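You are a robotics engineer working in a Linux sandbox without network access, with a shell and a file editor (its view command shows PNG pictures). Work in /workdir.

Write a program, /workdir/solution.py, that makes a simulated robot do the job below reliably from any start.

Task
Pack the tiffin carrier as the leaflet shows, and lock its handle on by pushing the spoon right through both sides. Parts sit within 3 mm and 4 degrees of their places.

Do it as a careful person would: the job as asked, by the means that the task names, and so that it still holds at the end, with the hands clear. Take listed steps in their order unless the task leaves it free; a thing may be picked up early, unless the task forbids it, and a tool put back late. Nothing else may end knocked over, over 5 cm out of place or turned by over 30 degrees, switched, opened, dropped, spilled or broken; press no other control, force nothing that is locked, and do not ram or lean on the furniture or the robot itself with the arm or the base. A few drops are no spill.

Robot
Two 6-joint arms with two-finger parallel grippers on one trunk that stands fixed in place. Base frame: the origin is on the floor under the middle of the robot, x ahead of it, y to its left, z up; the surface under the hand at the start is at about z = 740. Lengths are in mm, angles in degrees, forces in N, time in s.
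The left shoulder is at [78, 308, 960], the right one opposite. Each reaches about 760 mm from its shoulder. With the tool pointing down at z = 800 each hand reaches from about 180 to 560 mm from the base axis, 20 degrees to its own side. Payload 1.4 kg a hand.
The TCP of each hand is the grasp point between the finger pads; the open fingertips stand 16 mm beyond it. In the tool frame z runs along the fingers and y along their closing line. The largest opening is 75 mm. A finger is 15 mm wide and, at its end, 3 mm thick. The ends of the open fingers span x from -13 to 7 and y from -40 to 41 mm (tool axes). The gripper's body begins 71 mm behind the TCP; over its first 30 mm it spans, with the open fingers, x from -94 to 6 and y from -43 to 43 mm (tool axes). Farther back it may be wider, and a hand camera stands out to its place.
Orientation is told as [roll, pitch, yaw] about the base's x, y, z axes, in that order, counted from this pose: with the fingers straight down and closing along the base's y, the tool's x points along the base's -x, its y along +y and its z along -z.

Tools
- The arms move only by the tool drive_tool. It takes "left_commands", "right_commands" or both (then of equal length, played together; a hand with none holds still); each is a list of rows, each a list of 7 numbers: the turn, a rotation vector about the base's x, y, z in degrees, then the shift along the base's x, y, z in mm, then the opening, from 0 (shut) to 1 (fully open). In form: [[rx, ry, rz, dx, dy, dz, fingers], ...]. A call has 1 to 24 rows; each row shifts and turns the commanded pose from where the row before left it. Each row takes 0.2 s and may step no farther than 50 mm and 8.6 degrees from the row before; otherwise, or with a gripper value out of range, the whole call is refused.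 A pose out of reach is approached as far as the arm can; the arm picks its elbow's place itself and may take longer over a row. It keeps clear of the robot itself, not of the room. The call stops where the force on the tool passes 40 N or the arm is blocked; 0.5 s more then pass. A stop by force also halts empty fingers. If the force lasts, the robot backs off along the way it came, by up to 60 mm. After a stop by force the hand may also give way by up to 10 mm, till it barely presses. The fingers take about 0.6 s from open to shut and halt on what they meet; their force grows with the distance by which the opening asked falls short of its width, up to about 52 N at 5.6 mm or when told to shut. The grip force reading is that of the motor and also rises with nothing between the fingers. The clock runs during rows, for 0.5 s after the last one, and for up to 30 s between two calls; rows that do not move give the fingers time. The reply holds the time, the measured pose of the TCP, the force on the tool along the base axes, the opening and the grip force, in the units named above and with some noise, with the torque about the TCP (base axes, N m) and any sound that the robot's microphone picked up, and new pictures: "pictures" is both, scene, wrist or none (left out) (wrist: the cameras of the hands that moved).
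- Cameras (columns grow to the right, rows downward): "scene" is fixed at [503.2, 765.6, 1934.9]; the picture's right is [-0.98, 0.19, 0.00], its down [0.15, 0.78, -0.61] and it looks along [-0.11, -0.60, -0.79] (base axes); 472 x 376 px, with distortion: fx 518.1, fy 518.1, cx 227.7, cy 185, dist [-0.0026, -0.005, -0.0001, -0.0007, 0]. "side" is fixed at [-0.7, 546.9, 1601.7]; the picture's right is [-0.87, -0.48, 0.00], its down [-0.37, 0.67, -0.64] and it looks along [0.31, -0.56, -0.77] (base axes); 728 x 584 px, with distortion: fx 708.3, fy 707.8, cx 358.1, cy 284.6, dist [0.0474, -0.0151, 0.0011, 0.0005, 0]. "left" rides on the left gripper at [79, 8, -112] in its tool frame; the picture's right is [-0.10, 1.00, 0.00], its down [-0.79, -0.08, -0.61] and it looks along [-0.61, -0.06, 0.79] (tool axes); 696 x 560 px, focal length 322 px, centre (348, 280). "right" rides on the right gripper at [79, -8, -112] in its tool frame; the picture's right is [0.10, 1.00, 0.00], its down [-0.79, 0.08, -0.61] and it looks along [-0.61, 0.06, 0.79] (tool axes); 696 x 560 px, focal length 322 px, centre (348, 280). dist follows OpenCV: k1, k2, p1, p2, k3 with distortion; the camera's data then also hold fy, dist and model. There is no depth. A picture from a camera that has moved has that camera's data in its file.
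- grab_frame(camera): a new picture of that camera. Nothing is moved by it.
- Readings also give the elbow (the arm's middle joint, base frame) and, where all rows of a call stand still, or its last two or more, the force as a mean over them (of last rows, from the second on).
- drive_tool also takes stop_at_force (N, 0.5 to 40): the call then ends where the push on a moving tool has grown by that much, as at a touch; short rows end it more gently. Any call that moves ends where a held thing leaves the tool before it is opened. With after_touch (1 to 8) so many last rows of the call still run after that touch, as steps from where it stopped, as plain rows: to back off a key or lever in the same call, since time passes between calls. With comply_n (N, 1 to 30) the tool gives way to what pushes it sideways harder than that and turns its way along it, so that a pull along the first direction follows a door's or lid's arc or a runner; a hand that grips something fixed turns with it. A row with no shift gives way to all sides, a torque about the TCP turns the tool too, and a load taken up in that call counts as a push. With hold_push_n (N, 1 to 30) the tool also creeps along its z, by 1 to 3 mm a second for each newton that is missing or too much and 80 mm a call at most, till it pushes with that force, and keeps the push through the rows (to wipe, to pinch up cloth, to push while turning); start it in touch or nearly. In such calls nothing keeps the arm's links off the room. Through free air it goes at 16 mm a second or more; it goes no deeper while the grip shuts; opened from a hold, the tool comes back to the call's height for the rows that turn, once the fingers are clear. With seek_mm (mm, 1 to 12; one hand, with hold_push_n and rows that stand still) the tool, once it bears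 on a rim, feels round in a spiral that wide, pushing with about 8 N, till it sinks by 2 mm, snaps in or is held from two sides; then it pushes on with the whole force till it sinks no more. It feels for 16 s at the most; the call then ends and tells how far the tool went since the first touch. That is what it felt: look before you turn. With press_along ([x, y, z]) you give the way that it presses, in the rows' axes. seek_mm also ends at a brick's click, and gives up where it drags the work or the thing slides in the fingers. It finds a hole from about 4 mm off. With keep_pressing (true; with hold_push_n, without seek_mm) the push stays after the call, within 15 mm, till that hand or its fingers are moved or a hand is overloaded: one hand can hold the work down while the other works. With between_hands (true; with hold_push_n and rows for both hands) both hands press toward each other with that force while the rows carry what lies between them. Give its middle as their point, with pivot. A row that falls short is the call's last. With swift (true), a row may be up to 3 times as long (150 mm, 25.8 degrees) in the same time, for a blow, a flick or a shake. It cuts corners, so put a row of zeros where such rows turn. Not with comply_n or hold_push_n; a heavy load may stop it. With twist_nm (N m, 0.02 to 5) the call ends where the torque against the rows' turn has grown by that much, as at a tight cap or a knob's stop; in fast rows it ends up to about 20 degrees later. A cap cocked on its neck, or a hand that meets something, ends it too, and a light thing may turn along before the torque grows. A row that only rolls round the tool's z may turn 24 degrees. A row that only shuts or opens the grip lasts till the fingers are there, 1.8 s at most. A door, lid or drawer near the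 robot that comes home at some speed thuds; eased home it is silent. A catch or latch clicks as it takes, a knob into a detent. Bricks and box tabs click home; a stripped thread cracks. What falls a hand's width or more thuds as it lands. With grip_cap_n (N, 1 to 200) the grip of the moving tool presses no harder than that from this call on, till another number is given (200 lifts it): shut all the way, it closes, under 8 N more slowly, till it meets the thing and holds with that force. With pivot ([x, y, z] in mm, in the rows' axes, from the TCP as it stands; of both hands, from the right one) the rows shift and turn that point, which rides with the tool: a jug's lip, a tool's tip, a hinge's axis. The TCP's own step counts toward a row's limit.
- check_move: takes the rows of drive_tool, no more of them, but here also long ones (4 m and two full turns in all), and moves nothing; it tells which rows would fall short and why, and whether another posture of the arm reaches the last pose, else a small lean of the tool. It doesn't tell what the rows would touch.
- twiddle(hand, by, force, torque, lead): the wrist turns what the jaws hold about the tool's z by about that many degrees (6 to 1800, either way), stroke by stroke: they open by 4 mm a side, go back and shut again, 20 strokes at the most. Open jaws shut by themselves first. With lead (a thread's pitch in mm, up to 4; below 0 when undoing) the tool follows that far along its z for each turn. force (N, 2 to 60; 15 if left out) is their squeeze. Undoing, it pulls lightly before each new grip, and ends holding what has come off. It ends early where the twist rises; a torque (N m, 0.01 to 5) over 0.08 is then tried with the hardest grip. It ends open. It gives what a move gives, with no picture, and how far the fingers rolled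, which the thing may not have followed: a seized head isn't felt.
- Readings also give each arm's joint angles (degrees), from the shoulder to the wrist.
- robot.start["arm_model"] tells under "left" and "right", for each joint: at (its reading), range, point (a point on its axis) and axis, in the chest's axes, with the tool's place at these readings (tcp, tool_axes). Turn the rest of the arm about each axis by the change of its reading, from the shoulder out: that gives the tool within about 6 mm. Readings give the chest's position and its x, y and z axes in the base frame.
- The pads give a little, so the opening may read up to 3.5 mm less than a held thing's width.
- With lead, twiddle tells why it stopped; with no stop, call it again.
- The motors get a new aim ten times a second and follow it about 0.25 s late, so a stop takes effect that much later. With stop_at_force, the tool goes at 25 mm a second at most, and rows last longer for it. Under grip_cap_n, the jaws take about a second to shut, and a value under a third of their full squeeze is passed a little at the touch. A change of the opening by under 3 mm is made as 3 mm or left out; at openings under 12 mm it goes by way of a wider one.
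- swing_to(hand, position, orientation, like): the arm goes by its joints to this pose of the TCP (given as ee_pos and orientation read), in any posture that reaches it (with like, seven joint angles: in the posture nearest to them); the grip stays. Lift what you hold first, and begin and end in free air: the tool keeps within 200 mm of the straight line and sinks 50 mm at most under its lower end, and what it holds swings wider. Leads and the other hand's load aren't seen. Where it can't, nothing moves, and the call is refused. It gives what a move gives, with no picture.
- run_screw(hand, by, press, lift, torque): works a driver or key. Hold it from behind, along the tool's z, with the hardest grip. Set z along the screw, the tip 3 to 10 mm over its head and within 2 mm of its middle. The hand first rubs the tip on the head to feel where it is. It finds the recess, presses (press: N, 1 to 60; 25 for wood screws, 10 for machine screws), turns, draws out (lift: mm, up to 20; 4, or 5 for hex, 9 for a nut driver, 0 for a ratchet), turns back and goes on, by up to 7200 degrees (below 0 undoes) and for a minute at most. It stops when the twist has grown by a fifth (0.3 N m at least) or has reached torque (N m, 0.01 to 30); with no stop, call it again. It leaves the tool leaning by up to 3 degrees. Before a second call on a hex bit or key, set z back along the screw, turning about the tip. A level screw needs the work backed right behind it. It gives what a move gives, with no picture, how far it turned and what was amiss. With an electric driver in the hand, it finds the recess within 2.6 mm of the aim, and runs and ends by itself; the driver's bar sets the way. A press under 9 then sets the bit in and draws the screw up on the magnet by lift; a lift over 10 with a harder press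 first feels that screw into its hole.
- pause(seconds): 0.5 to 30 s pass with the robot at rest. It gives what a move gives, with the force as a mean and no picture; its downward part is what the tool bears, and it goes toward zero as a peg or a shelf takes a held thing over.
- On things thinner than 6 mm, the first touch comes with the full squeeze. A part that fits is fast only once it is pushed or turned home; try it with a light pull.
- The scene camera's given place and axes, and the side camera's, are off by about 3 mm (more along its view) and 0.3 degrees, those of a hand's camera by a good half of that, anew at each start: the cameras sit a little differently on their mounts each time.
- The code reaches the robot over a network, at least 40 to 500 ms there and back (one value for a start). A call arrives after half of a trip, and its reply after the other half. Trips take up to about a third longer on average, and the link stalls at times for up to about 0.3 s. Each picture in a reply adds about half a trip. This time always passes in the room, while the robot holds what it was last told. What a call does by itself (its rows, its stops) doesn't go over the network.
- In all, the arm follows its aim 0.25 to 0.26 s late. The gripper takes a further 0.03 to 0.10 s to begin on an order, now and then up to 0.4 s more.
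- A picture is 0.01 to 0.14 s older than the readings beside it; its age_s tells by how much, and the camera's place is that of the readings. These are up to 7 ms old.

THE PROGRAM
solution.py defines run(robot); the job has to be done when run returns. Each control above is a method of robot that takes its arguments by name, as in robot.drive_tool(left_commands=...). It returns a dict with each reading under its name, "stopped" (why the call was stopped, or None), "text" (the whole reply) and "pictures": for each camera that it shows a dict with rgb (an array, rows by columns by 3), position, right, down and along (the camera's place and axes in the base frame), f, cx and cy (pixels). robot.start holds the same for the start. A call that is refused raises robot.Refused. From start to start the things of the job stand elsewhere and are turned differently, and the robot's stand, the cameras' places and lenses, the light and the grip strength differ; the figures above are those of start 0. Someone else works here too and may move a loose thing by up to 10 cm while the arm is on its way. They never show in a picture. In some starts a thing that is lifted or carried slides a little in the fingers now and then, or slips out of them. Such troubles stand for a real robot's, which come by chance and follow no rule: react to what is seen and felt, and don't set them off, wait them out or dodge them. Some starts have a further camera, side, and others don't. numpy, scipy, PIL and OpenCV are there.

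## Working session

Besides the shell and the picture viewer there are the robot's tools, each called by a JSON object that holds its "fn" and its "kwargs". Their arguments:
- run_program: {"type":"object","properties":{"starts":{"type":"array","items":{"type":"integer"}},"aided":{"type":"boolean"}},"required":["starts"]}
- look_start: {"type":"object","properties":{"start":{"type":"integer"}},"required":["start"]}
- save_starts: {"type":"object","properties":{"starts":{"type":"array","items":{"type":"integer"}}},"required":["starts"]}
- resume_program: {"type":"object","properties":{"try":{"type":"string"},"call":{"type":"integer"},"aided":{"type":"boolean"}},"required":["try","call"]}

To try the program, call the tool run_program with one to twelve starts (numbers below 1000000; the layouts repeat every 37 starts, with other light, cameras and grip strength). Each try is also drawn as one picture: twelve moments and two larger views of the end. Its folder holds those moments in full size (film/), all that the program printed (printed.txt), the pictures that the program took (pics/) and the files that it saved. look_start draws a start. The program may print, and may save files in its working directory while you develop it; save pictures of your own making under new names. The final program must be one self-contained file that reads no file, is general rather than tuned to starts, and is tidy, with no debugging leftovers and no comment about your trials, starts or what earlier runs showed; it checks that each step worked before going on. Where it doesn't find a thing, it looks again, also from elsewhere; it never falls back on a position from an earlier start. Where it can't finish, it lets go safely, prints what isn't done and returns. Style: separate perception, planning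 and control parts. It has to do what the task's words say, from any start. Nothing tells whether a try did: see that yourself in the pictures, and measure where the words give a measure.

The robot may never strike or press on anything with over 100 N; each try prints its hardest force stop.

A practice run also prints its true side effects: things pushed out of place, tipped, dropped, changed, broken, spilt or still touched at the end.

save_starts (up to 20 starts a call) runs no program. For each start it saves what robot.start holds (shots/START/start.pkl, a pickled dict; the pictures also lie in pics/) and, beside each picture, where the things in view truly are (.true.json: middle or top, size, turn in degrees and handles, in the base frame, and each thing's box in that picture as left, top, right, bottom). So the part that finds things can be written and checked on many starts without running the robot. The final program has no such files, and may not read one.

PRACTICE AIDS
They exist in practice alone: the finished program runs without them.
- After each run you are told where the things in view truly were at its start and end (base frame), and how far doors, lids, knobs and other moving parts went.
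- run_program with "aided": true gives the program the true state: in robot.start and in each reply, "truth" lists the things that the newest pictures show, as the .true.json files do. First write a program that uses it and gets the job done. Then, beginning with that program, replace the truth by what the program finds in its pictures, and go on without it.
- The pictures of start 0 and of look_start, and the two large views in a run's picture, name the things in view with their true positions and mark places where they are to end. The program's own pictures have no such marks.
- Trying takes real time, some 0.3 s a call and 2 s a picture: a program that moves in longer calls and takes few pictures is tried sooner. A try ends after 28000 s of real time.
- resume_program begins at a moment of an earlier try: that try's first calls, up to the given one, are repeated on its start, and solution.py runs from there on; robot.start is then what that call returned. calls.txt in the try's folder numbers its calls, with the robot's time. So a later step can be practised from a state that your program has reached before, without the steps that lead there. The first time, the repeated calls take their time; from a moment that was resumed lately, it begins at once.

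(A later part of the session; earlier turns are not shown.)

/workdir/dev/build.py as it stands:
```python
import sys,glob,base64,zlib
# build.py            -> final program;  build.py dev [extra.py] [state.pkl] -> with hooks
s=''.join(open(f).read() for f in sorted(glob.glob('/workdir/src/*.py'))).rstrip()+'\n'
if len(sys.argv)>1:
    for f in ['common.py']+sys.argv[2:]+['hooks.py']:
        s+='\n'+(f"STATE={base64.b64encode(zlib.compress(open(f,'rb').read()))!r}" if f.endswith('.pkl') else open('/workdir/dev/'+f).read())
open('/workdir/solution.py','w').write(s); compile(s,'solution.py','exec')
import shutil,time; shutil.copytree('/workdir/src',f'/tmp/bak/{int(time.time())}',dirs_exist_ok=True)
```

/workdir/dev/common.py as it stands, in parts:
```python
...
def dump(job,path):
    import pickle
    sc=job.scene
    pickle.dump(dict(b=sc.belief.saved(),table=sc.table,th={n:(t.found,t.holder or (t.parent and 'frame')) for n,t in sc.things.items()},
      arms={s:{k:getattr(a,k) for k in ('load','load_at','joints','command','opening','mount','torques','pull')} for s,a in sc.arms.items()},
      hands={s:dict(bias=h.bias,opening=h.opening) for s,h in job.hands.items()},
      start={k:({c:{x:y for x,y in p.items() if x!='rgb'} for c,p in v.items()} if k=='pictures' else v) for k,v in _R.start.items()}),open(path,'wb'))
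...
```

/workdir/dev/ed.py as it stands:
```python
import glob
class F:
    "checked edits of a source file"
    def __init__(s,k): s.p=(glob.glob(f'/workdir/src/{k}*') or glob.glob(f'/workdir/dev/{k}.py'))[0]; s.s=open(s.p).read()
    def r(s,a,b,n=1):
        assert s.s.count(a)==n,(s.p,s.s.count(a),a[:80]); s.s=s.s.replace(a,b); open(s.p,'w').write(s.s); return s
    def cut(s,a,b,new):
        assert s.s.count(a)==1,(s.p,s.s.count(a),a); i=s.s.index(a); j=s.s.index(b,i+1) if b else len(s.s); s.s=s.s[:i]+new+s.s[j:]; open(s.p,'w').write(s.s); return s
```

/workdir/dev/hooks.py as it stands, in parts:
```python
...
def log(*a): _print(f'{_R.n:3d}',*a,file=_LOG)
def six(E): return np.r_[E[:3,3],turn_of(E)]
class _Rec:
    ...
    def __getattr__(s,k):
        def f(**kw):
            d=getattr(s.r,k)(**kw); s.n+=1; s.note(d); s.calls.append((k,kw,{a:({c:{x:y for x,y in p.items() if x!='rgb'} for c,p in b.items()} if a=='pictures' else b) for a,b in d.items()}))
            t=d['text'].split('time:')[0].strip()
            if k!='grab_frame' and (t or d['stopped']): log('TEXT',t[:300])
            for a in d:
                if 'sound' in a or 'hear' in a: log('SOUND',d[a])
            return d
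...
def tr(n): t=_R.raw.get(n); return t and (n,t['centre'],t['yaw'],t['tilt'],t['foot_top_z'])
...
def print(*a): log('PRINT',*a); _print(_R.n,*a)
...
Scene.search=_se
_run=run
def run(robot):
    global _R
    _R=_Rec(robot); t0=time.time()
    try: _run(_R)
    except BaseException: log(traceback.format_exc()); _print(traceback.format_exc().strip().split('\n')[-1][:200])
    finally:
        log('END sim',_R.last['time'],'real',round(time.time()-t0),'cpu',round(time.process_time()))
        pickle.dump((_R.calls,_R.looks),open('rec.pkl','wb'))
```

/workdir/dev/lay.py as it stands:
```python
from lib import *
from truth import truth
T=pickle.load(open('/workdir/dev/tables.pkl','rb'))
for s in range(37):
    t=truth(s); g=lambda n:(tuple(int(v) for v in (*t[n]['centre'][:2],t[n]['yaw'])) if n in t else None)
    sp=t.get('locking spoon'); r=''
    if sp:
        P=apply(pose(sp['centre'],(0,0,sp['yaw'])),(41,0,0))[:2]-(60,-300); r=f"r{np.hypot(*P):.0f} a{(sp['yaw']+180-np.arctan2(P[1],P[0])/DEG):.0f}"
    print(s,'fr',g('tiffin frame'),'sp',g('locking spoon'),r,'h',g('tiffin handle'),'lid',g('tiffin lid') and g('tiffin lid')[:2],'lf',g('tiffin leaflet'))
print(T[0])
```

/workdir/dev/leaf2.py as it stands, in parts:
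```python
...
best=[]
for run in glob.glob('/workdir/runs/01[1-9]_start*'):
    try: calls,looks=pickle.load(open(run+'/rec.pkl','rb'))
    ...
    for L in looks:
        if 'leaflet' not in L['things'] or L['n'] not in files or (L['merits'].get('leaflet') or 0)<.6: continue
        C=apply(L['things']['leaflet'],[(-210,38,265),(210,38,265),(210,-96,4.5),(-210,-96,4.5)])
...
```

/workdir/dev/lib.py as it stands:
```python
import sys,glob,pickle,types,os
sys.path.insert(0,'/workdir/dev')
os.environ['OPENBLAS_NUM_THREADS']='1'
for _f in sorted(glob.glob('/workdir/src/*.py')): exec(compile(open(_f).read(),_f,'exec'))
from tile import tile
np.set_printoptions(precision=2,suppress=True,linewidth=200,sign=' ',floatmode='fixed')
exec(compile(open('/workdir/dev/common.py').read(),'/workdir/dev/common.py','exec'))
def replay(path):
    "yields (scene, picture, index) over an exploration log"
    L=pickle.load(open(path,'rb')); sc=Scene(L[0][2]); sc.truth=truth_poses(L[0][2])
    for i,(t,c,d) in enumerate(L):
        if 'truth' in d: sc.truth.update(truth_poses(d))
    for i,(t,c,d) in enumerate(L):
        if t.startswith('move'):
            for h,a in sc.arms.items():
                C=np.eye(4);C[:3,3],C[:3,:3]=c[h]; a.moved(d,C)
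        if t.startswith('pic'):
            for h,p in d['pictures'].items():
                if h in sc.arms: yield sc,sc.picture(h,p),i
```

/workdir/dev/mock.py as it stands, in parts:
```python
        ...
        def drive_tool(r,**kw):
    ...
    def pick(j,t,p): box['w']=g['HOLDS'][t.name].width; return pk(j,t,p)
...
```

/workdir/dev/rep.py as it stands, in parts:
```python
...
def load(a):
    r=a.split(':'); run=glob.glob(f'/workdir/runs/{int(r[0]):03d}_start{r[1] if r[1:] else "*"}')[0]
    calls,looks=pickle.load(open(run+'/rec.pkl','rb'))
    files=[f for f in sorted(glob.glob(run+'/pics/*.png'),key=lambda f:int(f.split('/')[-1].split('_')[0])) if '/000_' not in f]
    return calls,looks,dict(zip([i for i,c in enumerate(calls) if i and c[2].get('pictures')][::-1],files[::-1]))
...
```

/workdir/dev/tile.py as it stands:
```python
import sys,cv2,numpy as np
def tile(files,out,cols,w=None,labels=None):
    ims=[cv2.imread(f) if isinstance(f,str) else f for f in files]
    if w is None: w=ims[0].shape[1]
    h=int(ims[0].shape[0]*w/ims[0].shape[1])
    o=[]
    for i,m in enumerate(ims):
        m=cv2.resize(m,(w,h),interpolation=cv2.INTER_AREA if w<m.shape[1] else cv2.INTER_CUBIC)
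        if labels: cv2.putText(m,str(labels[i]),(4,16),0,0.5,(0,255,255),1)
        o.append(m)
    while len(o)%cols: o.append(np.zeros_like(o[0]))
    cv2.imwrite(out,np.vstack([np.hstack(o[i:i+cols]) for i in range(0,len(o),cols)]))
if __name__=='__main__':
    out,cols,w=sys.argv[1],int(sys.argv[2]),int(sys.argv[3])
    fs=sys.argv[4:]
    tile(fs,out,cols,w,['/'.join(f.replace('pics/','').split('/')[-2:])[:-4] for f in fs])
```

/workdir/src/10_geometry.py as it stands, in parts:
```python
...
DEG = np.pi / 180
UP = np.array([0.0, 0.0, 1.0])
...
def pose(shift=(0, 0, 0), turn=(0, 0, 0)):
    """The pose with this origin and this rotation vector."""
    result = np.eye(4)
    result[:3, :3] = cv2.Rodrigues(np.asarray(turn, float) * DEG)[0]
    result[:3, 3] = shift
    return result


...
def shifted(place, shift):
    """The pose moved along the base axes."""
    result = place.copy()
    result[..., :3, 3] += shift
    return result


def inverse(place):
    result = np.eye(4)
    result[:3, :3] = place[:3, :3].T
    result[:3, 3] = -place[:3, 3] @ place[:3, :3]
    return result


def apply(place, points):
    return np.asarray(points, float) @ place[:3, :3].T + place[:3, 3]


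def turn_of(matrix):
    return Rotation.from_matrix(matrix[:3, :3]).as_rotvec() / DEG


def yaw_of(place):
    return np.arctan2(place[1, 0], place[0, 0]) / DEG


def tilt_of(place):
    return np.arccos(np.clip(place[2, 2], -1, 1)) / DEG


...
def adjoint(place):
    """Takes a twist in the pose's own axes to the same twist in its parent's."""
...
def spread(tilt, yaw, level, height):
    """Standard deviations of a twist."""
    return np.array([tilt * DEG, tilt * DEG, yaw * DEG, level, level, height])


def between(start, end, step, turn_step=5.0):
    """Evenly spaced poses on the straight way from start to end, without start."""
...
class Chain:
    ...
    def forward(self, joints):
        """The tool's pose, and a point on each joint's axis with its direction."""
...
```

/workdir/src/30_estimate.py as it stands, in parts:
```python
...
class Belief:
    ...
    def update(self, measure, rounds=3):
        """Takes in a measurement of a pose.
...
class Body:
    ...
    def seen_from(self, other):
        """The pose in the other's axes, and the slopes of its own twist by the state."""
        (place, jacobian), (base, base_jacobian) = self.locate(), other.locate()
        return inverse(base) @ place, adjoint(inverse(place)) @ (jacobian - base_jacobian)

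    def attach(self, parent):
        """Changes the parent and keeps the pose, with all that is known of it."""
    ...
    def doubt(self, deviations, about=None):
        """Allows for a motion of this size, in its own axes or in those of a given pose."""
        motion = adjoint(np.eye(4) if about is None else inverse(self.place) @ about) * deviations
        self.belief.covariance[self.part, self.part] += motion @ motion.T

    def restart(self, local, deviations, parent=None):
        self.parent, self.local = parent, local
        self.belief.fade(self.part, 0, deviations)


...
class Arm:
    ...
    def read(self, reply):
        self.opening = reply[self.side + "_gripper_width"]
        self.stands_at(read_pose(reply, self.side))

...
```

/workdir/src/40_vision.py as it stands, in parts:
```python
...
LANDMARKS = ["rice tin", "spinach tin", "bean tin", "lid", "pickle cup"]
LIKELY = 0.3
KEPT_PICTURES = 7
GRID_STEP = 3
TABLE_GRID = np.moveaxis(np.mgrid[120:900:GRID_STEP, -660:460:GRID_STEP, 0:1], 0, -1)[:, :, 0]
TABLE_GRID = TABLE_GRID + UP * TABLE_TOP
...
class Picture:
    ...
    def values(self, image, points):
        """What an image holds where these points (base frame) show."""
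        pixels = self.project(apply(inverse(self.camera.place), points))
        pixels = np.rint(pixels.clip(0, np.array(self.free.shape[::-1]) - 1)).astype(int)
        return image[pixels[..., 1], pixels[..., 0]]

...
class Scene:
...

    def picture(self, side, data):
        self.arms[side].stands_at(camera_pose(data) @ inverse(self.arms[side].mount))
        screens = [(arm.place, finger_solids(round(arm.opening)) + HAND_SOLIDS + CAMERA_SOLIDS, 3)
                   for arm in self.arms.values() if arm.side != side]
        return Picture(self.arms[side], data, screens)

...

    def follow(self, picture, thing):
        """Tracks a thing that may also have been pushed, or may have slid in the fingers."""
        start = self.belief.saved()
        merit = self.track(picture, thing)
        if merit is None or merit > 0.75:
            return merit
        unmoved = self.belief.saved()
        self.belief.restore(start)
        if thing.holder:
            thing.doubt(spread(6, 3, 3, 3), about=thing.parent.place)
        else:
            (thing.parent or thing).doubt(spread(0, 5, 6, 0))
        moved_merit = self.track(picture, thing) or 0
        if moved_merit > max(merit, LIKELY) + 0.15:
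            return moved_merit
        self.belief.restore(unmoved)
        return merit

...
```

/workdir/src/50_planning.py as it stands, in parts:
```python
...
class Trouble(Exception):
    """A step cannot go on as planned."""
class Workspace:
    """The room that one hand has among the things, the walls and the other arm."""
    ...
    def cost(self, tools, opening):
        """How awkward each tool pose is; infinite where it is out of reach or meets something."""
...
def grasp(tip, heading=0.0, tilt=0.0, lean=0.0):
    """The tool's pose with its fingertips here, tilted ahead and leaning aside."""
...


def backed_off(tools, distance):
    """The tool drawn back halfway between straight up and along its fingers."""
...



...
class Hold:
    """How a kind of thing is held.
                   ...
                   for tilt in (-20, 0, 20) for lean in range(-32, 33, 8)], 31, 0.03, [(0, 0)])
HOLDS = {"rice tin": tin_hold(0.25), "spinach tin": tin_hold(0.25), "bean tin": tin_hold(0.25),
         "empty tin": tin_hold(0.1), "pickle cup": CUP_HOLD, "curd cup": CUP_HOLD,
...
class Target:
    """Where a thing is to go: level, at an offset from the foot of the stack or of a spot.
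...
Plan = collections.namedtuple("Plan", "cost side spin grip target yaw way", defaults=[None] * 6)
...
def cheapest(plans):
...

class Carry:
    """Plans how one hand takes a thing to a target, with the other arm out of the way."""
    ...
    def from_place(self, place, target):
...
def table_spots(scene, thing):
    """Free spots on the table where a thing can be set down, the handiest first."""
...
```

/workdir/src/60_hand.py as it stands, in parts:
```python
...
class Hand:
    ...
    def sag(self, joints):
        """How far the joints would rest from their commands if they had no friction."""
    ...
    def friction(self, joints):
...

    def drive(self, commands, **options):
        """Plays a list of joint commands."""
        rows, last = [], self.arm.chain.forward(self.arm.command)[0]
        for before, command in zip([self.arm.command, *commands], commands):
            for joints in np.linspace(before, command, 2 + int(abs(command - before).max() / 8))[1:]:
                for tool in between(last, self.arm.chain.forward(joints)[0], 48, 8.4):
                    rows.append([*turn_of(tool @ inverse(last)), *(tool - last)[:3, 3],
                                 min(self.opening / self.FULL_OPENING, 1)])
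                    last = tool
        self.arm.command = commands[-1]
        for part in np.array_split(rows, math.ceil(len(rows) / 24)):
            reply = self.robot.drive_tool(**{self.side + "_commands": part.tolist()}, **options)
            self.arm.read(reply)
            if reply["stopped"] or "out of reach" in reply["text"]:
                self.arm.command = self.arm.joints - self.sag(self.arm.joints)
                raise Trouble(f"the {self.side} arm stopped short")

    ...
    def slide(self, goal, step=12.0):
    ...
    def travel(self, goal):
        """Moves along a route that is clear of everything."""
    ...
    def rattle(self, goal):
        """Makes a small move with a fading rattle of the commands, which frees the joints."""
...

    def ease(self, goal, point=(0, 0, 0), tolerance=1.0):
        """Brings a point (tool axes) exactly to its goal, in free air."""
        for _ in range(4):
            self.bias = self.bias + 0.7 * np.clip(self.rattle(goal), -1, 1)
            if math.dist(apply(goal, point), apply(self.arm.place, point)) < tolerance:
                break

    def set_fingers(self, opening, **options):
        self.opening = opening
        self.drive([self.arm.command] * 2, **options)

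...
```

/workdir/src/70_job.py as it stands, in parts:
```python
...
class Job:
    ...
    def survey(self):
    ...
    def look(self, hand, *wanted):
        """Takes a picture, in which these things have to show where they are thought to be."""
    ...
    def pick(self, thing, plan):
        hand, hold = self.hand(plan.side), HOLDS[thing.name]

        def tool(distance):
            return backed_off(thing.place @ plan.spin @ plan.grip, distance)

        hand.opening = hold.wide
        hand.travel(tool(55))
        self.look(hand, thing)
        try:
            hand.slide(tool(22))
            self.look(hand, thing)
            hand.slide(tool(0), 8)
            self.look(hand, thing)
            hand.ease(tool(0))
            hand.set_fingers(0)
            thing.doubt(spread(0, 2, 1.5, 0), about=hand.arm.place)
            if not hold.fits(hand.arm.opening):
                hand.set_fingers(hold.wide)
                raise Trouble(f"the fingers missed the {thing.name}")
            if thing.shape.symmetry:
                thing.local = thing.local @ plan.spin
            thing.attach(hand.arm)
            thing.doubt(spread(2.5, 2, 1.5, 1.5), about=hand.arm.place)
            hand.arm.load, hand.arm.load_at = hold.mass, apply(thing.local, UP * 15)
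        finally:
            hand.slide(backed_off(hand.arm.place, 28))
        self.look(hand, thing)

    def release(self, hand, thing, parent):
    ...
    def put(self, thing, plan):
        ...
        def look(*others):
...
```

View /workdir/v/a.png

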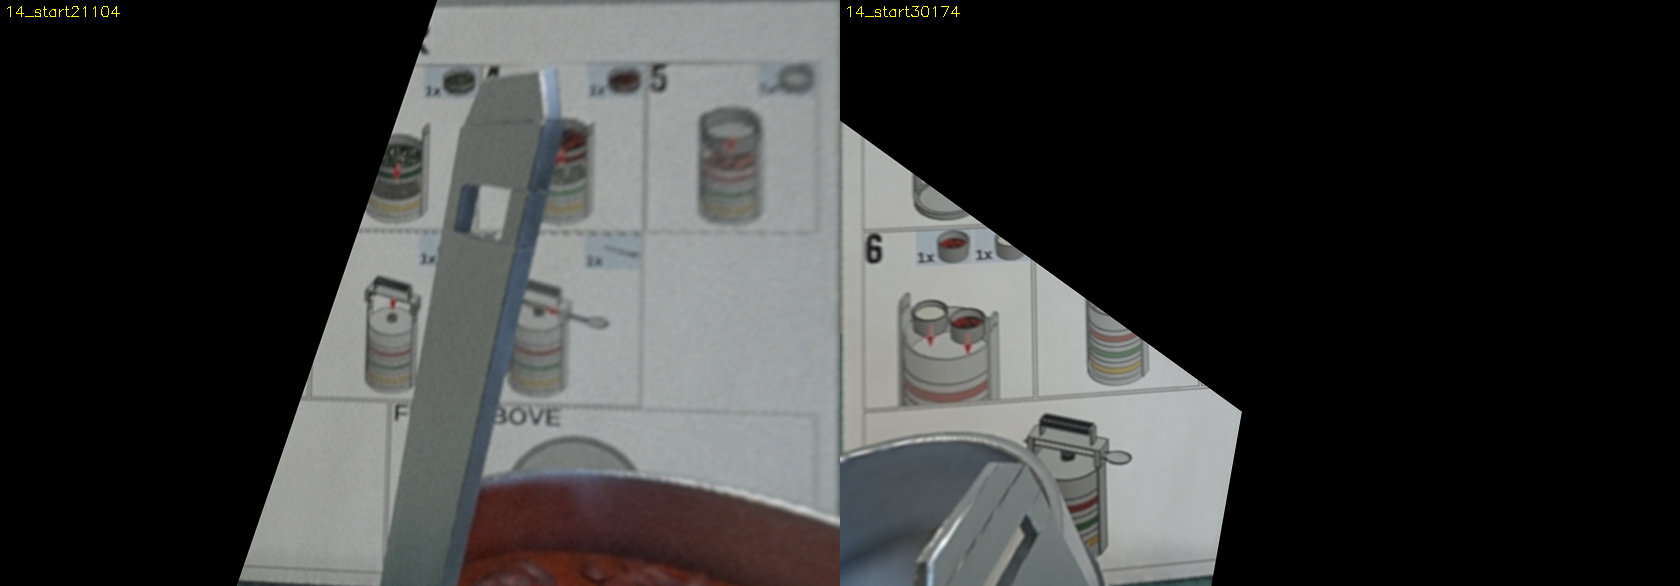

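```bash
cd /workdir/dev && python3 - <<'E'
from ed import F
F('40').r('''LIKELY = 0.3
''','''LIKELY = 0.3
# How far a thing may slide in the fingers, as a twist of the tool.
SLIDE = np.array([2 * DEG, 6 * DEG, 3 * DEG, 3, 0.2, 3])
''').r('''thing.doubt(spread(6, 3, 3, 3), about=thing.parent.place)''','''thing.doubt(SLIDE, about=thing.parent.place)''').r('''    def picture(self, side, data):
''','''    def gripped(self, thing, arm, grip):
        """Notes that the fingers have shut on a thing, and so have centred it between them."""
        point = thing.shape.patches[0][1].mean(axis=0) if thing.shape.symmetry == 0 else grip[:3, 3]

        def measure():
            place, jacobian = thing.seen_from(arm)
            miss = apply(inverse(grip), point) - apply(place, point)
            slopes = np.r_[np.cross(point, place[1, :3]), place[1, :3]]
            return miss[1:2], np.array([0.4 ** -2]), slopes[None], jacobian

        thing.attach(arm)
        thing.doubt(spread(1.5, 2, 0, 0) + [0, 2 * DEG, 0, 1.5, 3, 1.5], about=arm.place)
        self.belief.update(measure)

    def picture(self, side, data):
''')
F('70').r('''            thing.doubt(spread(0, 2, 1.5, 0), about=hand.arm.place)
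''','').r('''            if thing.shape.symmetry:
                thing.local = thing.local @ plan.spin
            thing.attach(hand.arm)
            thing.doubt(spread(2.5, 2, 1.5, 1.5), about=hand.arm.place)
''','''            thing.turn(plan.spin)
            self.scene.gripped(thing, hand.arm, plan.grip)
''').r('''            hand.slide(tool(22))
            self.look(hand, thing)
''','''            hand.slide(tool(22))
            self.look(hand, thing)
            hand.mend(tool(22))
''')
F('30').r('''    def restart(self, local''','''    def turn(self, turn):
        """Turns its own axes, with all that is known of it."""
        self.local = self.local @ turn
        change, covariance = adjoint(inverse(turn)), self.belief.covariance
        covariance[self.part] = change @ covariance[self.part]
        covariance[:, self.part] = covariance[:, self.part] @ change.T

    def restart(self, local''')
F('60').cut('''    def drive(self''','''    def follow(''','''    def play(self, commands, **options):
        """Plays a list of joint commands; tells whether they ran to their end."""
        rows, last = [], self.arm.chain.forward(self.arm.command)[0]
        for before, command in zip([self.arm.command, *commands], commands):
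            for joints in np.linspace(before, command, 2 + int(abs(command - before).max() / 8))[1:]:
                for tool in between(last, self.arm.chain.forward(joints)[0], 48, 8.4):
                    rows.append([*turn_of(tool @ inverse(last)), *(tool - last)[:3, 3],
                                 min(self.opening / self.FULL_OPENING, 1)])
                    last = tool
        self.arm.command = commands[-1]
        for part in np.array_split(rows, math.ceil(len(rows) / 24)):
            reply = self.robot.drive_tool(**{self.side + "_commands": part.tolist()}, **options)
            self.arm.read(reply)
            if "left the tool" in reply["text"]:
                self.arm.load = 0
            if reply["stopped"] or "out of reach" in reply["text"]:
                return False
        return True

    def drive(self, commands, **options):
        """Plays joint commands. After a stop, a rattle shows where the command has got to."""
        if not self.play(commands, **options):
            self.arm.command = self.arm.joints
            self.play(self.arm.joints + self.RATTLE * self.friction(self.arm.joints))
            self.arm.command = self.arm.joints - self.sag(self.arm.joints)
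            raise Trouble(f"the {self.side} arm stopped short")

''').cut('''    def ease(self''','''    def set_fingers''','''    def miss(self, goal, point=(0, 0, 0)):
        """How far a point (tool axes) is from where it would be with the tool at its goal."""
        return math.dist(apply(goal, point), apply(self.arm.place, point))

    def ease(self, goal, point=(0, 0, 0), tolerance=1.0):
        """Brings a point (tool axes) exactly to its goal, in free air."""
        bias = self.bias
        for _ in range(4):
            self.bias = self.bias + 0.7 * np.clip(self.rattle(goal), -1, 1)
            if self.miss(goal, point) < tolerance:
                return
        if self.miss(goal, point) > tolerance + 4:
            self.bias = bias
            raise Trouble(f"something holds the {self.side} hand back")

    def mend(self, goal):
        """Eases the tool to its goal if the last move has left it well off."""
        if self.miss(goal) > 3.5:
            self.ease(goal, tolerance=2)

''')
F('50').r('''HOLDS = {"rice tin"''','''FRAME_HOLD = Hold([(((tilt - 5) / 12) ** 2, grasp((end * 57, 0, 186), heading, tilt))
                   for end in (-1, 1) for heading in (-90, 90) for tilt in range(-10, 41, 10)],
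                  3, 0.2, [(0, 0)])
HOLDS = {"frame": FRAME_HOLD, "rice tin"''')
F('hooks').r('''_run=run
''','''_EV=[]; _DEPTH=[0]
def _tok(a):
    if isinstance(a,Thing): return ('@t',a.name)
    if isinstance(a,Arm): return ('@a',a.side)
    if isinstance(a,Picture): return ('@p',a.n)
    if isinstance(a,list): return [_tok(x) for x in a]
    return a
def _event(cls,name):
    f=getattr(cls,name)
    def g(self,*a,**k):
        if not _DEPTH[0] and _R.n:
            _EV.append((_R.n,_tok(self) if cls is not Scene else None,name,[self.command,self.load,self.load_at] if name=='read' else [a[0]] if name=='picture' else _tok(list(a)),k))
        _DEPTH[0]+=1
        try: r=f(self,*a,**k)
        finally: _DEPTH[0]-=1
        if name=='picture': r.n=_R.n
        return r
    setattr(cls,name,g)
for _c,_ns in ((Scene,'picture calibrate observe search keep measure_table gripped track follow fit'),(Arm,'read'),(Body,'attach doubt turn restart')):
    for _n in _ns.split(): _event(_c,_n)
_run=run
''').r('''open('rec.pkl','wb'))''','''open('rec.pkl','wb')); pickle.dump((_EV,globals().get('STATE')),open('ev.pkl','wb'))''').r("log('TEXT',t[:300])","log('TEXT',t[:300],d['stopped'])")
E
cat > x3.py <<'E'
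def run(robot):
    job=Job(robot); job.survey(); sc=job.scene; T=job.things; sp=T['spoon']
    hand=job.hand('right')
    # spoon grips
    for skew,tilt,lean in [(0,20,0),(-25,30,0),(-45,35,0),(0,20,25),(0,20,-25),(-25,30,-15),(-25,30,15)]:
        g=grasp((69,0,7),180+skew,tilt,lean)@pose((3,0,8))
        W=Workspace(sc,'right',[sp]); w=55
        c=W.cost(np.array([sp.place@g,backed_off(sp.place@g,55)]),w).sum(); log('GRIP',skew,tilt,lean,c)
        if c>200: continue
        HOLDS['spoon'].width=31+abs(skew)/8; HOLDS['spoon'].wide=w; HOLDS['spoon'].loose=50
        try:
            home=sp.place; job.pick(sp,Plan(0,'right',np.eye(4),g))
            log('INHAND',six(g@sp.local),tr('spoon'),'est',apply(sp.place,(0,0,4)),tilt_of(sp.place))
            hand.slide(shifted(home,UP*60)@inverse(sp.local)); job.look(hand,sp); hand.ease(shifted(home,UP*60)@inverse(sp.local)); job.look(hand,sp)
            log('LEVEL',six(g@sp.local),tr('spoon'),'est',apply(sp.place,(0,0,4)),tilt_of(sp.place))
            hand.slide(shifted(home,UP*10)@inverse(sp.local)); job.look(hand,sp); hand.ease(shifted(home,UP*8)@inverse(sp.local)); hand.rattle(home@inverse(sp.local))
            job.release(hand,sp,None); job.look(hand,sp)
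        except Trouble as e: print(e); break
    # leaflet
    P=T['leaflet'].place
    for u in (-115,75):
        X=apply(P,(u,-96+134*.15,4.5+260*.15)); best=None
        for side in job.hands:
            W=Workspace(sc,side,list(sc.arms.values()))
            for d in (150,180,210,240):
              for az in (-25,0,25):
                for el in (25,35,45):
                  for dh in (-28,28):
                    eye=X+d*np.array([-np.cos(el*DEG)*np.cos(az*DEG),-np.cos(el*DEG)*np.sin(az*DEG),np.sin(el*DEG)])
                    G=grasp((0,0,0),az+dh,90-el-30); G[:3,3]=eye-G[:3,:3]@[79,0,-112]
                    c=W.cost(G[None],0)[0]+d/5+abs(az)/10+el/5
                    if best is None or c<best[0]: best=c,side,G
        log('LEAF',best[0]); h=job.hand(best[1]); h.opening=0; h.travel(best[2]); job.look(h)
    # frame
    fr=job.frame
    for spot in table_spots(sc,fr):
        if math.dist(spot.offset[:2],fr.place[:2,3])<70: continue
        tg=Target(spot.offset,spot.ways,(yaw_of(fr.place)-45,))
        p=cheapest(Carry(sc,s,fr).from_place(fr.place,tg) for s in sc.arms)
        if p.cost<np.inf: break
    log('FRAME',p.cost,p.side,spot.offset); job.pick(fr,p); log(tr('frame')); job.put(fr,p); log(tr('frame'))
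E
cd .. && python3 dev/build.py dev x3.py && python3 dev/mock.py 21 4 8; grep -hE 'GRIP|LEAF|FRAME' /tmp/mock/{21,4,8}/log.txt | tr '\n' ';'; python3 dev/lay.py | head -40
```

```text
21 cpu0 sim4 p1  AttributeError: 'Picture' object has no attribute 'n'
4 cpu0 sim4 p1  AttributeError: 'Picture' object has no attribute 'n'
8 cpu0 sim3 p1  AttributeError: 'Picture' object has no attribute 'n'
0 fr (461, -24, -72) sp (570, -127, -90) r527 a75 h (521, 250, 178) lid (307, 43) lf (709, -32, -91)
1 fr (448, -23, -83) sp (517, -200, -119) r442 a53 h (568, 269, 172) lid (302, 107) lf (715, -23, -87)
2 fr (467, -58, -92) sp (563, -182, -89) r510 a82 h (533, 218, -179) lid (316, -19) lf None
3 fr (403, -142, -95) sp (530, -217, -100) r465 a75 h (640, 170, 25) lid (275, 4) lf None
4 fr (399, -22, -89) sp (544, -165, -88) r494 a81 h (448, 239, 30) lid (260, 84) lf (679, -41, -91)
5 fr (526, 7, -90) sp (629, -136, -95) r579 a73 h (568, 265, -158) lid (383, 16) lf None
6 fr (462, -30, -80) sp (572, -119, -86) r534 a79 h (429, 247, -93) lid (311, 30) lf None
7 fr (386, -87, -96) sp (507, -187, -101) r445 a70 h (565, 163, -12) lid (230, -134) lf (663, -182, -88)
8 fr (462, -107, -82) sp (584, -189, -91) r528 a81 h (507, 167, 43) lid (320, -62) lf None
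9 fr (417, -12, -98) sp (535, -121, -90) r495 a74 h (560, 246, -144) lid (264, 85) lf (681, -56, -92)
10 fr (464, 2, -87) sp (562, -182, -97) r503 a74 h (593, 230, 101) lid (301, 97) lf (714, -87, -89)
11 fr (409, -141, -109) sp (526, -211, -82) r474 a92 h (521, -12, -95) lid (257, -22) lf (678, -131, -92)
12 fr (395, -39, 92) sp (534, -110, -85) r500 a78 h (454, 273, -8) lid (253, 56) lf None
13 fr (411, -29, 164) sp (523, -113, -86) r488 a77 h (576, 234, 22) lid (242, 110) lf (667, -64, -92)
14 fr (502, -61, -99) sp (620, -177, -90) r566 a82 h (570, 223, -11) lid (352, 52) lf None
15 fr (514, -91, -91) sp (620, -286, -87) r563 a96 h (591, 155, 175) lid (363, -39) lf None
16 fr (453, -72, -95) sp (555, -110, -90) r517 a73 h (562, 202, -9) lid (311, -49) lf None
17 fr (398, -142, 99) sp (510, -230, -90) r451 a86 h (365, 75, -106) lid (249, -65) lf (672, -82, -90)
18 fr (402, -17, -92) sp (529, -135, -92) r484 a73 h (656, 233, 151) lid (264, 71) lf (675, -85, -89)
19 fr (502, -17, -99) sp (639, -145, -93) r588 a76 h (647, 241, 89) lid (344, 83) lf None
20 fr (415, -154, -96) sp (516, -289, -93) r455 a91 h (427, 144, -8) lid (259, -28) lf (668, -170, -88)
21 fr (438, -68, -85) sp (556, -127, -90) r513 a75 h (536, 217, 19) lid (277, -15) lf None
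22 fr (510, -121, -104) sp (620, -213, -89) r563 a86 h (512, 161, -6) lid (343, -34) lf None
23 fr (500, -12, -77) sp (637, -142, -95) r585 a73 h (614, 103, -89) lid (336, -162) lf None
24 fr (510, -62, -80) sp (615, -181, -87) r563 a85 h (522, 225, 41) lid (340, -23) lf None
25 fr (455, -141, -94) sp (559, -189, -84) r508 a88 h (662, 177, 162) lid (476, 157) lf (708, -116, -89)
26 fr (471, -133, -92) sp (567, -204, -91) r509 a83 h (440, 133, -18) lid (310, -45) lf None
27 fr (418, -100, -93) sp (536, -230, -89) r478 a88 h (500, 166, -173) lid (207, -35) lf (681, -116, -91)
28 fr (518, -85, -97) sp (623, -124, -92) r578 a74 h (522, 230, 149) lid (355, -75) lf None
29 fr (403, -79, -95) sp (521, -133, -89) r479 a76 h (588, 186, 7) lid (227, -19) lf (660, -127, -89)
30 fr (405, -101, -88) sp (517, -239, -86) r460 a91 h (584, 149, 102) lid (260, -18) lf None
31 fr (460, -123, -73) sp (572, -249, -87) r514 a92 h (718, 96, 134) lid (312, -130) lf None
32 fr (420, -167, 86) sp (522, -211, -87) r467 a87 h (506, 163, 159) lid (294, -12) lf (666, -103, -90)
33 fr (476, -126, -93) sp (575, -224, -91) r515 a85 h (534, 128, -106) lid (322, -39) lf None
34 fr (394, -3, 162) sp (522, -131, -89) r480 a76 h (433, 286, -1) lid (243, 21) lf (664, -22, -90)
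35 fr (455, -2, -100) sp (587, -111, -91) r547 a73 h (567, 288, -2) lid (300, 20) lf None
36 fr (453, -67, 6) sp (552, -176, -92) r498 a78 h (662, 221, -156) lid (293, 100) lf (711, -100, -90)
(np.float64(120.0), np.float64(858.0), np.float64(-441.0), np.float64(459.0))
```

```bash
cd /workdir && sed -i "s/return ('@p',a.n)/return ('@p',getattr(a,'n',0))/" dev/hooks.py && python3 dev/build.py dev x3.py && python3 dev/mock.py 7 17 20 1; for s in 7 17 20 1; do grep -hE 'GRIP|LEAF|FRAME' /tmp/mock/$s/log.txt | cut -c5-28 | tr '\n' ';'; echo; done
```

```text
7 cpu1 sim111 p31  
17 cpu2 sim145 p39  
20 cpu2 sim137 p39  
1 cpu1 sim188 p55  
GRIP 0 20 0 6.8132891197;GRIP -25 30 0 inf;GRIP -45 35 0 inf;GRIP 0 20 25 inf;GRIP 0 20 -25 inf;GRIP -25 30 -15 inf;GRIP -25 30 15 10.523956;LEAF 38.88897972134034;LEAF 37.96361486510241;FRAME 25.953231919481077;
GRIP 0 20 0 6.8094462163;GRIP -25 30 0 9.46092484;GRIP -45 35 0 inf;GRIP 0 20 25 inf;GRIP 0 20 -25 inf;GRIP -25 30 -15 inf;GRIP -25 30 15 13.711589;LEAF 40.46574902017499;LEAF 38.546439462601846;FRAME 24.18235899395626 ;
GRIP 0 20 0 8.4988218356;GRIP -25 30 0 8.27981196;GRIP -45 35 0 inf;GRIP 0 20 25 inf;GRIP 0 20 -25 inf;GRIP -25 30 -15 10.50429;GRIP -25 30 15 inf;LEAF 39.206754447816465;LEAF 38.03476701169044;FRAME 21.45714618670221 ;
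GRIP 0 20 0 6.0454989995;GRIP -25 30 0 4.89826592;GRIP -45 35 0 11.4226131;GRIP 0 20 25 inf;GRIP 0 20 -25 inf;GRIP -25 30 -15 9.890090;GRIP -25 30 15 13.164159;LEAF 41.706867302305014;LEAF 41.55011575351032;FRAME 25.227563748729477;
```

{"fn": "run_program", "kwargs": {"starts": [1,17], "aided": true}}

```text
start 1: the program ran to its end; ended at 401 s after 210 calls; force stops 0; side effects: none; picture: runs/015_start1/film.png
truly, at the start (base frame, mm): tiffin frame middle [448.0, -23.0, 846.0], turned -83.0 degrees; rice tin middle [329.0, 270.0, 762.0], turned 15.0 degrees; spinach tin middle [304.0, -93.0, 762.0], turned -104.0 degrees; bean tin middle [477.0, 145.0, 762.0], turned 9.0 degrees; empty tin middle [345.0, -234.0, 762.0], turned -87.0 degrees; curd cup middle [287.0, -335.0, 753.0], turned -58.0 degrees; pickle cup middle [444.0, -374.0, 753.0], turned 57.0 degrees; tiffin lid middle [302.0, 107.0, 753.0], turned -105.0 degrees; tiffin handle middle [568.0, 269.0, 774.0], turned 172.0 degrees; locking spoon middle [517.0, -200.0, 760.0], turned -119.0 degrees; spoon rest middle [523.0, -189.0, 750.0], turned -119.0 degrees
truly, at the end (base frame, mm): tiffin frame middle [437.0, -97.0, 846.0], turned -128.0 degrees; rice tin middle [329.0, 270.0, 762.0], turned 15.0 degrees; spinach tin middle [304.0, -93.0, 762.0], turned -104.0 degrees; bean tin middle [477.0, 145.0, 762.0], turned 9.0 degrees; empty tin middle [345.0, -234.0, 762.0], turned -87.0 degrees; curd cup middle [287.0, -335.0, 753.0], turned -58.0 degrees; pickle cup middle [444.0, -374.0, 753.0], turned 57.0 degrees; tiffin lid middle [302.0, 107.0, 753.0], turned -105.0 degrees; tiffin handle middle [568.0, 269.0, 774.0], turned 172.0 degrees; locking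 spoon middle [516.0, -203.0, 760.0], turned -117.0 degrees; spoon rest middle [525.0, -188.0, 750.0], turned -119.0 degrees; tiffin leaflet middle [715.0, -23.0, 873.0], turned -87.0 degrees

start 17: the program ran to its end; ended at 223 s after 112 calls; force stops 0; side effects: none; picture: runs/015_start17/film.png
truly, at the start (base frame, mm): tiffin frame middle [398.0, -142.0, 846.0], turned 99.0 degrees; rice tin middle [242.0, 148.0, 762.0], turned -91.0 degrees; spinach tin middle [238.0, -213.0, 762.0], turned 154.0 degrees; bean tin middle [485.0, 54.0, 762.0], turned -7.0 degrees; empty tin middle [409.0, -286.0, 762.0], turned -96.0 degrees; curd cup middle [530.0, -421.0, 753.0], turned 15.0 degrees; pickle cup middle [335.0, -465.0, 753.0], turned 49.0 degrees; tiffin lid middle [249.0, -65.0, 753.0], turned -92.0 degrees; tiffin handle middle [365.0, 75.0, 774.0], turned -106.0 degrees; locking spoon middle [510.0, -230.0, 760.0], turned -90.0 degrees; spoon rest middle [510.0, -218.0, 750.0], turned -90.0 degrees; tiffin leaflet middle [672.0, -82.0, 873.0], turned -90.0 degrees
truly, at the end (base frame, mm): tiffin frame middle [475.0, -79.0, 846.0], turned 55.0 degrees; rice tin middle [242.0, 148.0, 762.0], turned -91.0 degrees; spinach tin middle [238.0, -213.0, 762.0], turned 154.0 degrees; bean tin middle [485.0, 54.0, 762.0], turned -7.0 degrees; empty tin middle [409.0, -286.0, 762.0], turned -96.0 degrees; curd cup middle [530.0, -421.0, 753.0], turned 15.0 degrees; pickle cup middle [335.0, -465.0, 753.0], turned 49.0 degrees; tiffin lid middle [249.0, -65.0, 753.0], turned -92.0 degrees; tiffin handle middle [365.0, 75.0, 774.0], turned -106.0 degrees; locking spoon middle [513.0, -254.0, 766.0], turned -99.0 degrees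; spoon rest middle [510.0, -218.0, 750.0], turned -90.0 degrees; tiffin leaflet middle [672.0, -82.0, 873.0], turned -90.0 degrees
79 the spoon is not where it was
```

```bash
cd /workdir && for s in 1 17; do W=210 dev/lg 15:$s 0 400 'GRIP.*[0-9]$|INHAND|LEVEL|fingers . 0|TEXT|LEAF|FRAME|PRINT'; done; cd dev; sed -i "s#01\[1-9\]_start#015_start#; s/or (L\['merits'\].get('leaflet') or 0)<.6//" leaf2.py; W=150 ./lg 15:1 178 212 'frame est|look'
```

```text
 15 GRIP 0 20 0 6.463056275421804
 26 fingers r 0 -> 29.4 54.9
 28 INHAND [-0.4 -1.9 -2.4 0 0.5 1.4] ('spoon' [517 -205 788] -118 0 [783 793]) est [518.5 -207.6 786.7] 0.7060326167557333
 34 LEVEL [-0.9 -1.9 -2.6 0.2 0.6 1.4] ('spoon' [518 -201 821] -119 0 [816 825]) est [519.6 -203.6 820] 0.4542094561492611
 41 GRIP -25 30 0 5.451764083001718
 54 fingers r 0 -> 31.8 54.3
 56 INHAND [-1.4 1.5 1.9 -2.4 0.1 -1.1] ('spoon' [513 -205 788] -119 0 [783 793]) est [514.9 -208.9 787.5] 0.49247570522533984
 61 LEVEL [-1.8 1.4 1.5 -1.8 0.1 -0.8] ('spoon' [518 -201 818] -119 3 [813 824]) est [520.1 -204.4 818.1] 2.749756061989355
 69 GRIP -45 35 0 9.683510284533188
 78 fingers r 0 -> 36 55.1
 80 INHAND [0.3 3 -0.7 -0.5 -0.7 -2.2] ('spoon' [512 -205 787] -121 1 [782 792]) est [512.2 -210.3 786] 0.4895241364877858
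 85 LEVEL [0.3 3 -0.4 -0.7 -0.7 -2.3] ('spoon' [520 -201 823] -119 1 [817 829]) est [519.6 -206.7 822] 0.8642257806452285
 95 GRIP 0 20 -25 8.452436520033222
105 fingers r 0 -> 27.6 54.9
107 INHAND [-2 0.4 -2 -1.5 0.4 0.3] ('spoon' [516 -202 787] -119 1 [783 791]) est [517.7 -206.6 786.1] 1.2311840698773164
114 LEVEL [-2.4 0.3 -2.3 -1.5 0.4 0.5] ('spoon' [516 -203 823] -120 2 [817 828]) est [518.3 -207.5 822.4] 0.3773233868125586
124 GRIP -25 30 -15 5.3917692517282525
139 fingers r 0 -> 31.5 55.1
141 INHAND [0.2 1.5 -0.5 1.3 -0.2 -1.1] ('spoon' [511 -200 789] -117 0 [784 794]) est [513.7 -206.7 789] 1.5121102326263758
145 LEVEL [-0.2 1.6 -0.7 2 -0.2 -0.9] ('spoon' [518 -203 822] -117 2 [817 828]) est [520.8 -208.1 822.2] 2.8027797497815206
153 GRIP -25 30 15 10.18294055256968
164 fingers r 0 -> 31.1 54
166 INHAND [-1.2 1.9 -0.8 -1 -0.8 -1.3] ('spoon' [516 -208 789] -118 0 [785 794]) est [519 -214.6 788.9] 0.8783878212592685
173 LEVEL [-1.4 2.1 -0.9 -0.5 -0.8 -1.3] ('spoon' [514 -202 824] -117 1 [819 829]) est [516.9 -208.4 824.3] 0.8111146626579754
181 LEAF 41.369488825239685
184 LEAF 44.27829084824609
187 FRAME 26.387150153138748 right (np.float64(444) np.float64(-102) 0)
195 fingers r 0 -> 2.8 55.4
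197 frame est [1.5 1.6 106] tilt 1.2 true [0 0 106] tilt 1 z [764 978] yaw 0/0 fr [440 -26] -83 FRAME TILT 1
199 frame est [-0.3 1.1 106] tilt 0.6 true [0 0 106] tilt 1 z [800 1014] yaw 0/0 fr [440 -97] -128 FRAME TILT 1
 15 GRIP 0 20 0 7.811749593053145
 26 fingers r 0 -> 29.5 50.7
 28 INHAND [-3.2 0.3 -0.7 0.6 0.5 -0.2] ('spoon' [512 -233 788] -91 0 [784 793]) est [521 -218.7 787.9] 1.2751234541867777
 35 LEVEL [-4 0.2 -1.3 0.3 0.5 -0.2] ('spoon' [508 -232 819] -90 1 [814 824]) est [517.2 -217.5 818.7] 0.1520667054110763
 43 GRIP -25 30 0 8.707183733474581
 54 fingers r 0 -> 31.7 50.3
 56 INHAND [0.1 1.1 0.1 -1.2 -0.2 -1.1] ('spoon' [509 -239 789] -91 0 [784 793]) est [518.9 -224.9 788] 0.7014452446368884
 61 LEVEL [-0 0.6 0.3 -0.5 -0.2 -0.6] ('spoon' [511 -234 820] -90 0 [815 824]) est [519.8 -219 819.9] 0.11033354388034046
 71 GRIP -25 30 15 14.059372398052442
 79 PRINT the spoon is not where it was
 79 LEAF 40.38932845783879
 82 LEAF 38.865464717130735
 85 FRAME 28.788093865667037 right (np.float64(480) np.float64(-66) 0)
 96 fingers r 0 -> 2.9 49.9
 98 frame est [0.1 0.8 106] tilt 0.4 true [0 0 106] tilt 1 z [767 981] yaw 0/0 fr [389 -145] 99 FRAME TILT 1
100 frame est [1.4 1.1 106] tilt 1 true [0 0 106] tilt 1 z [795 1010] yaw 0/0 fr [469 -83] 55 FRAME TILT 1
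104 frame est [0.2 -0.1 106] tilt 0.1 true [0 0 106] tilt 1 z [746 960] yaw 0/0 fr [473 -78] 55 FRAME TILT 1
181 look r pick 79 empt 46 spin 64 lid 49 bean 51 rice? 27 rest 70 fram 63 hand 46 spoo 73
184 look l hand 46 leaf 46
187 look r leaf 87
189 look r bean 84 fram 51 rest 78 hand 51 spoo 72 leaf 60
189 frame est [-0.2 0.1 106] tilt 0.1 true [0 0 106] tilt 0 z [740 952] yaw 0/0 fr [448 -23] -83
191 look r bean 86 fram 51 rest 80 hand 50 spoo 79 leaf 61
191 frame est [-0.2 0.2 106] tilt 0.1 true [0 0 106] tilt 0 z [740 952] yaw 0/0 fr [448 -23] -83
193 look r bean 88 fram 53 rest 81 hand 46 spoo 80 leaf 62
193 frame est [-0.2 0.2 106] tilt 0.1 true [0 0 106] tilt 0 z [740 952] yaw 0/0 fr [448 -23] -83
197 look r bean 85 fram 48 rest 81 hand 50 spoo 78 leaf 62
197 frame est [1.5 1.6 106] tilt 1.2 true [0 0 106] tilt 1 z [764 978] yaw 0/0 fr [440 -26] -83 FRAME TILT 1
199 look r empt 80 pick 82 fram 51 rest 61 spoo 77 leaf 77
199 frame est [-0.3 1.1 106] tilt 0.6 true [0 0 106] tilt 1 z [800 1014] yaw 0/0 fr [440 -97] -128 FRAME TILT 1
202 look r empt 75 curd 73 pick 75 fram 53 rest 72 spoo 71 leaf 87
202 frame est [-0 0.6 106] tilt 0.3 true [0 0 106] tilt 0 z [748 960] yaw 0/0 fr [439 -97] -129
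210 look r empt 81 curd 73 pick 75 fram 50 rest 79 spoo 75 leaf 92
210 frame est [-0.1 0.5 106] tilt 0.3 true [0 0 106] tilt 0 z [740 952] yaw 0/0 fr [437 -97] -128
```

```bash
cd /workdir && W=160 dev/lg 15:17 61 79; cd dev; python3 view.py 15:17 4 450 63,spoo,75,40,0,4 71,spoo,75,40,0,4 73,spoo,75,40,0,4 77,spoo,75,40,0,4
```

```text
 61 look r empt 77 lid 59 rice? 24 rest 70 fram 62 hand 32 spoo 74 leaf 51
 61 spoon est [115.1 -88.3 80.1] tilt 0.1 true [113 -92 80] tilt 0 z [815 824] yaw -9.1/-9 fr [398 -142] 99
 61 LEVEL [-0 0.6 0.3 -0.5 -0.2 -0.6] ('spoon' [511 -234 820] -90 0 [815 824]) est [519.8 -219 819.9] 0.11033354388034046
 62 slide r [518 -294 778] err [-1.9 0.8 0.2] [0.2 0.1 0.1] F [0.4 -0.3 0.9]
 63 look r empt 74 lid 50 rice? 25 fram 56 hand 63 spoo 68 leaf 70
 63 spoon est [113.3 -88.6 29.9] tilt 0.3 true [111 -92 30] tilt 0 z [766 775] yaw -9.3/-10 fr [398 -142] 99
 67 ease r [518 -294 776] err [-0.7 1.5 -0.2] [-0 0.1 0.2] F [2.2 -1 0]
 69 fingers r 50 -> 49.7 0
 70 slide r [514 -306 813] err [1.3 1.4 1.2] [-0.2 -0.1 -0.2] F [-1.3 0.6 -2.5]
 71 look r empt 78 lid 58 rice? 23 rest 50 fram 62 spoo 49 leaf 73
 71 spoon est [118.1 -85.9 23.5] tilt 2.4 true [113 -104 29] tilt 18 z [737 801] yaw -14.5/-10 fr [398 -142] 99
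 71 GRIP -45 35 0 inf
 71 GRIP 0 20 25 inf
 71 GRIP 0 20 -25 inf
 71 GRIP -25 30 -15 inf
 71 GRIP -25 30 15 14.059372398052442
 72 travel r [513 -308 821] err [1.3 1.5 1] [-0.2 0.1 0.2] F [-5.1 1.6 0.6]
 73 look r curd 70 empt 79 lid 62 bean 61 rice? 23 rest 68 fram 61 hand 62 spoo 50 leaf 73
 73 spoon est [118.1 -84.7 23.9] tilt 3.3 true [113 -105 28] tilt 18 z [737 800] yaw -14/-10 fr [398 -142] 99
 74 slide r [515 -298 789] err [-0.6 -0.4 0.2] [-0 0.3 -0.1] F [-0.1 -0.1 1.6]
 75 look r curd 66 empt 68 lid 57 bean 52 rice? 22 rest 65 fram 55 hand 67 spoo 45 leaf 85
 75 spoon est [119.5 -77.2 24.7] tilt 3.6 true [113 -106 28] tilt 17 z [737 799] yaw -15.3/-10 fr [398 -142] 99
 76 ease r [514 -290 789] err [0.9 -0.9 0.1] [0 -0.5 -0.1] F [2.6 0.4 0.8]
 77 slide r [515 -283 768] err [-2.3 0 -0.3] [0.1 1 -0.3] F [4.7 -2.1 3.5]
 78 look r empt 82 bean 38 rice? 21 fram 56 hand 65 spoo 8 leaf 73
 78 search spoon 1 0.00 [524 -208 760] -96 ('spoon' [512 -251 767] -96 17 [736 798])
 78 spoon est [119.4 -77.3 24.6] tilt 3.6 true [114 -109 27] tilt 17 z [736 798] yaw -15.4/-15 fr [398 -142] 99
 79 slide r [511 -293 793] err [2.7 0.2 1.6] [0.1 -0.2 -0.3] F [0.3 -0.2 -1.3]
 79 PRINT the spoon is not where it was
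 79 LEAF 40.38932845783879
```

View /workdir/v/a.png

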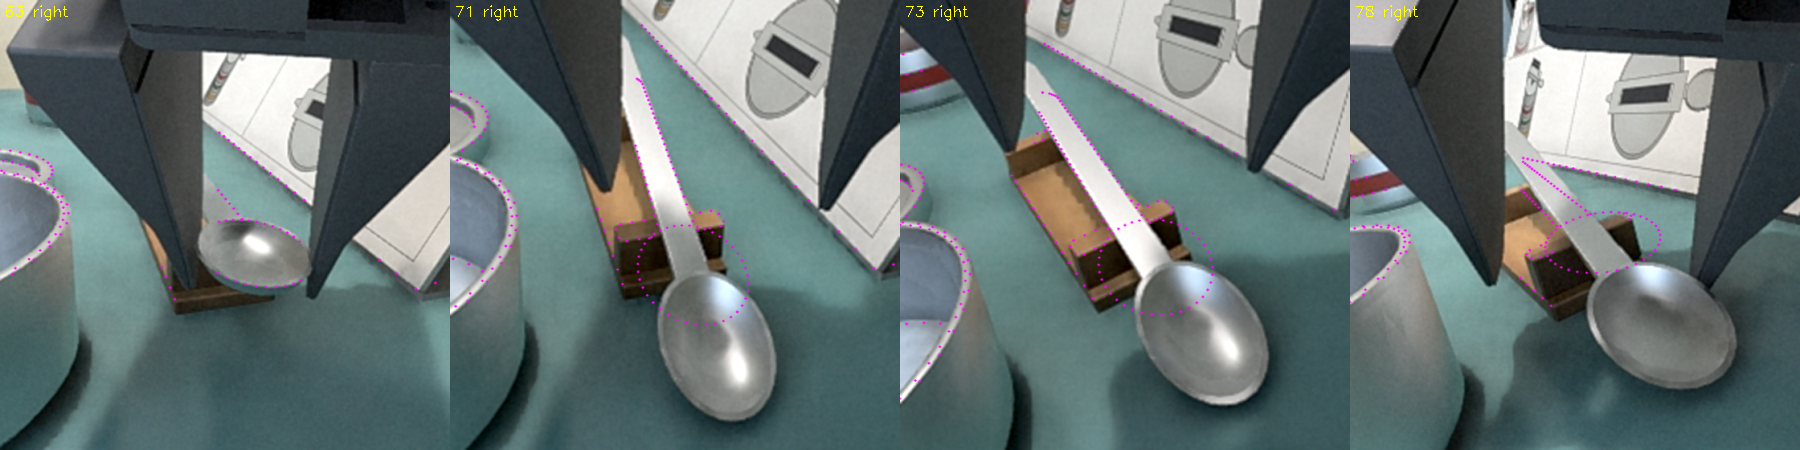

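```bash
cd /workdir/dev && cat > leaf2.py <<'E'
from lib import *
ims=[]
for run,n,box in (('015_start1',184,(.08,.40,.66,1)),('015_start1',187,(.50,.88,.66,1)),('015_start17',85,(.50,.88,.66,1))):
    run='/workdir/runs/'+run; calls,looks=pickle.load(open(run+'/rec.pkl','rb'))
    files=[f for f in sorted(glob.glob(run+'/pics/*.png'),key=lambda f:int(f.split('/')[-1].split('_')[0])) if '/000_' not in f]
    files=dict(zip([i for i,c in enumerate(calls) if i and c[2].get('pictures')][::-1],files[::-1]))
    L=[l for l in looks if l['n']==n][0]
    C=apply(L['things']['leaflet'],[(-210,38,265),(210,38,265),(210,-96,4.5),(-210,-96,4.5)]); j=calls[n][2]['pictures'][L['side']]
    u,v=np.meshgrid(np.arange(box[0],box[1],1/420/4),np.arange(box[2],box[3],1/293/4)); X=C[0]+u[...,None]*(C[1]-C[0])+v[...,None]*(C[3]-C[0])
    Y=apply(inverse(L['cam']),X); p=Y[...,:2]/Y[...,2:]*j['f']+[j['cx'],j['cy']]
    ims.append(cv2.remap(cv2.imread(files[n]),p[...,0].astype('f4'),p[...,1].astype('f4'),cv2.INTER_CUBIC))
cv2.imwrite('/workdir/v/a.png',np.hstack(ims))
E
python3 leaf2.py
```

```text
(no output)
```

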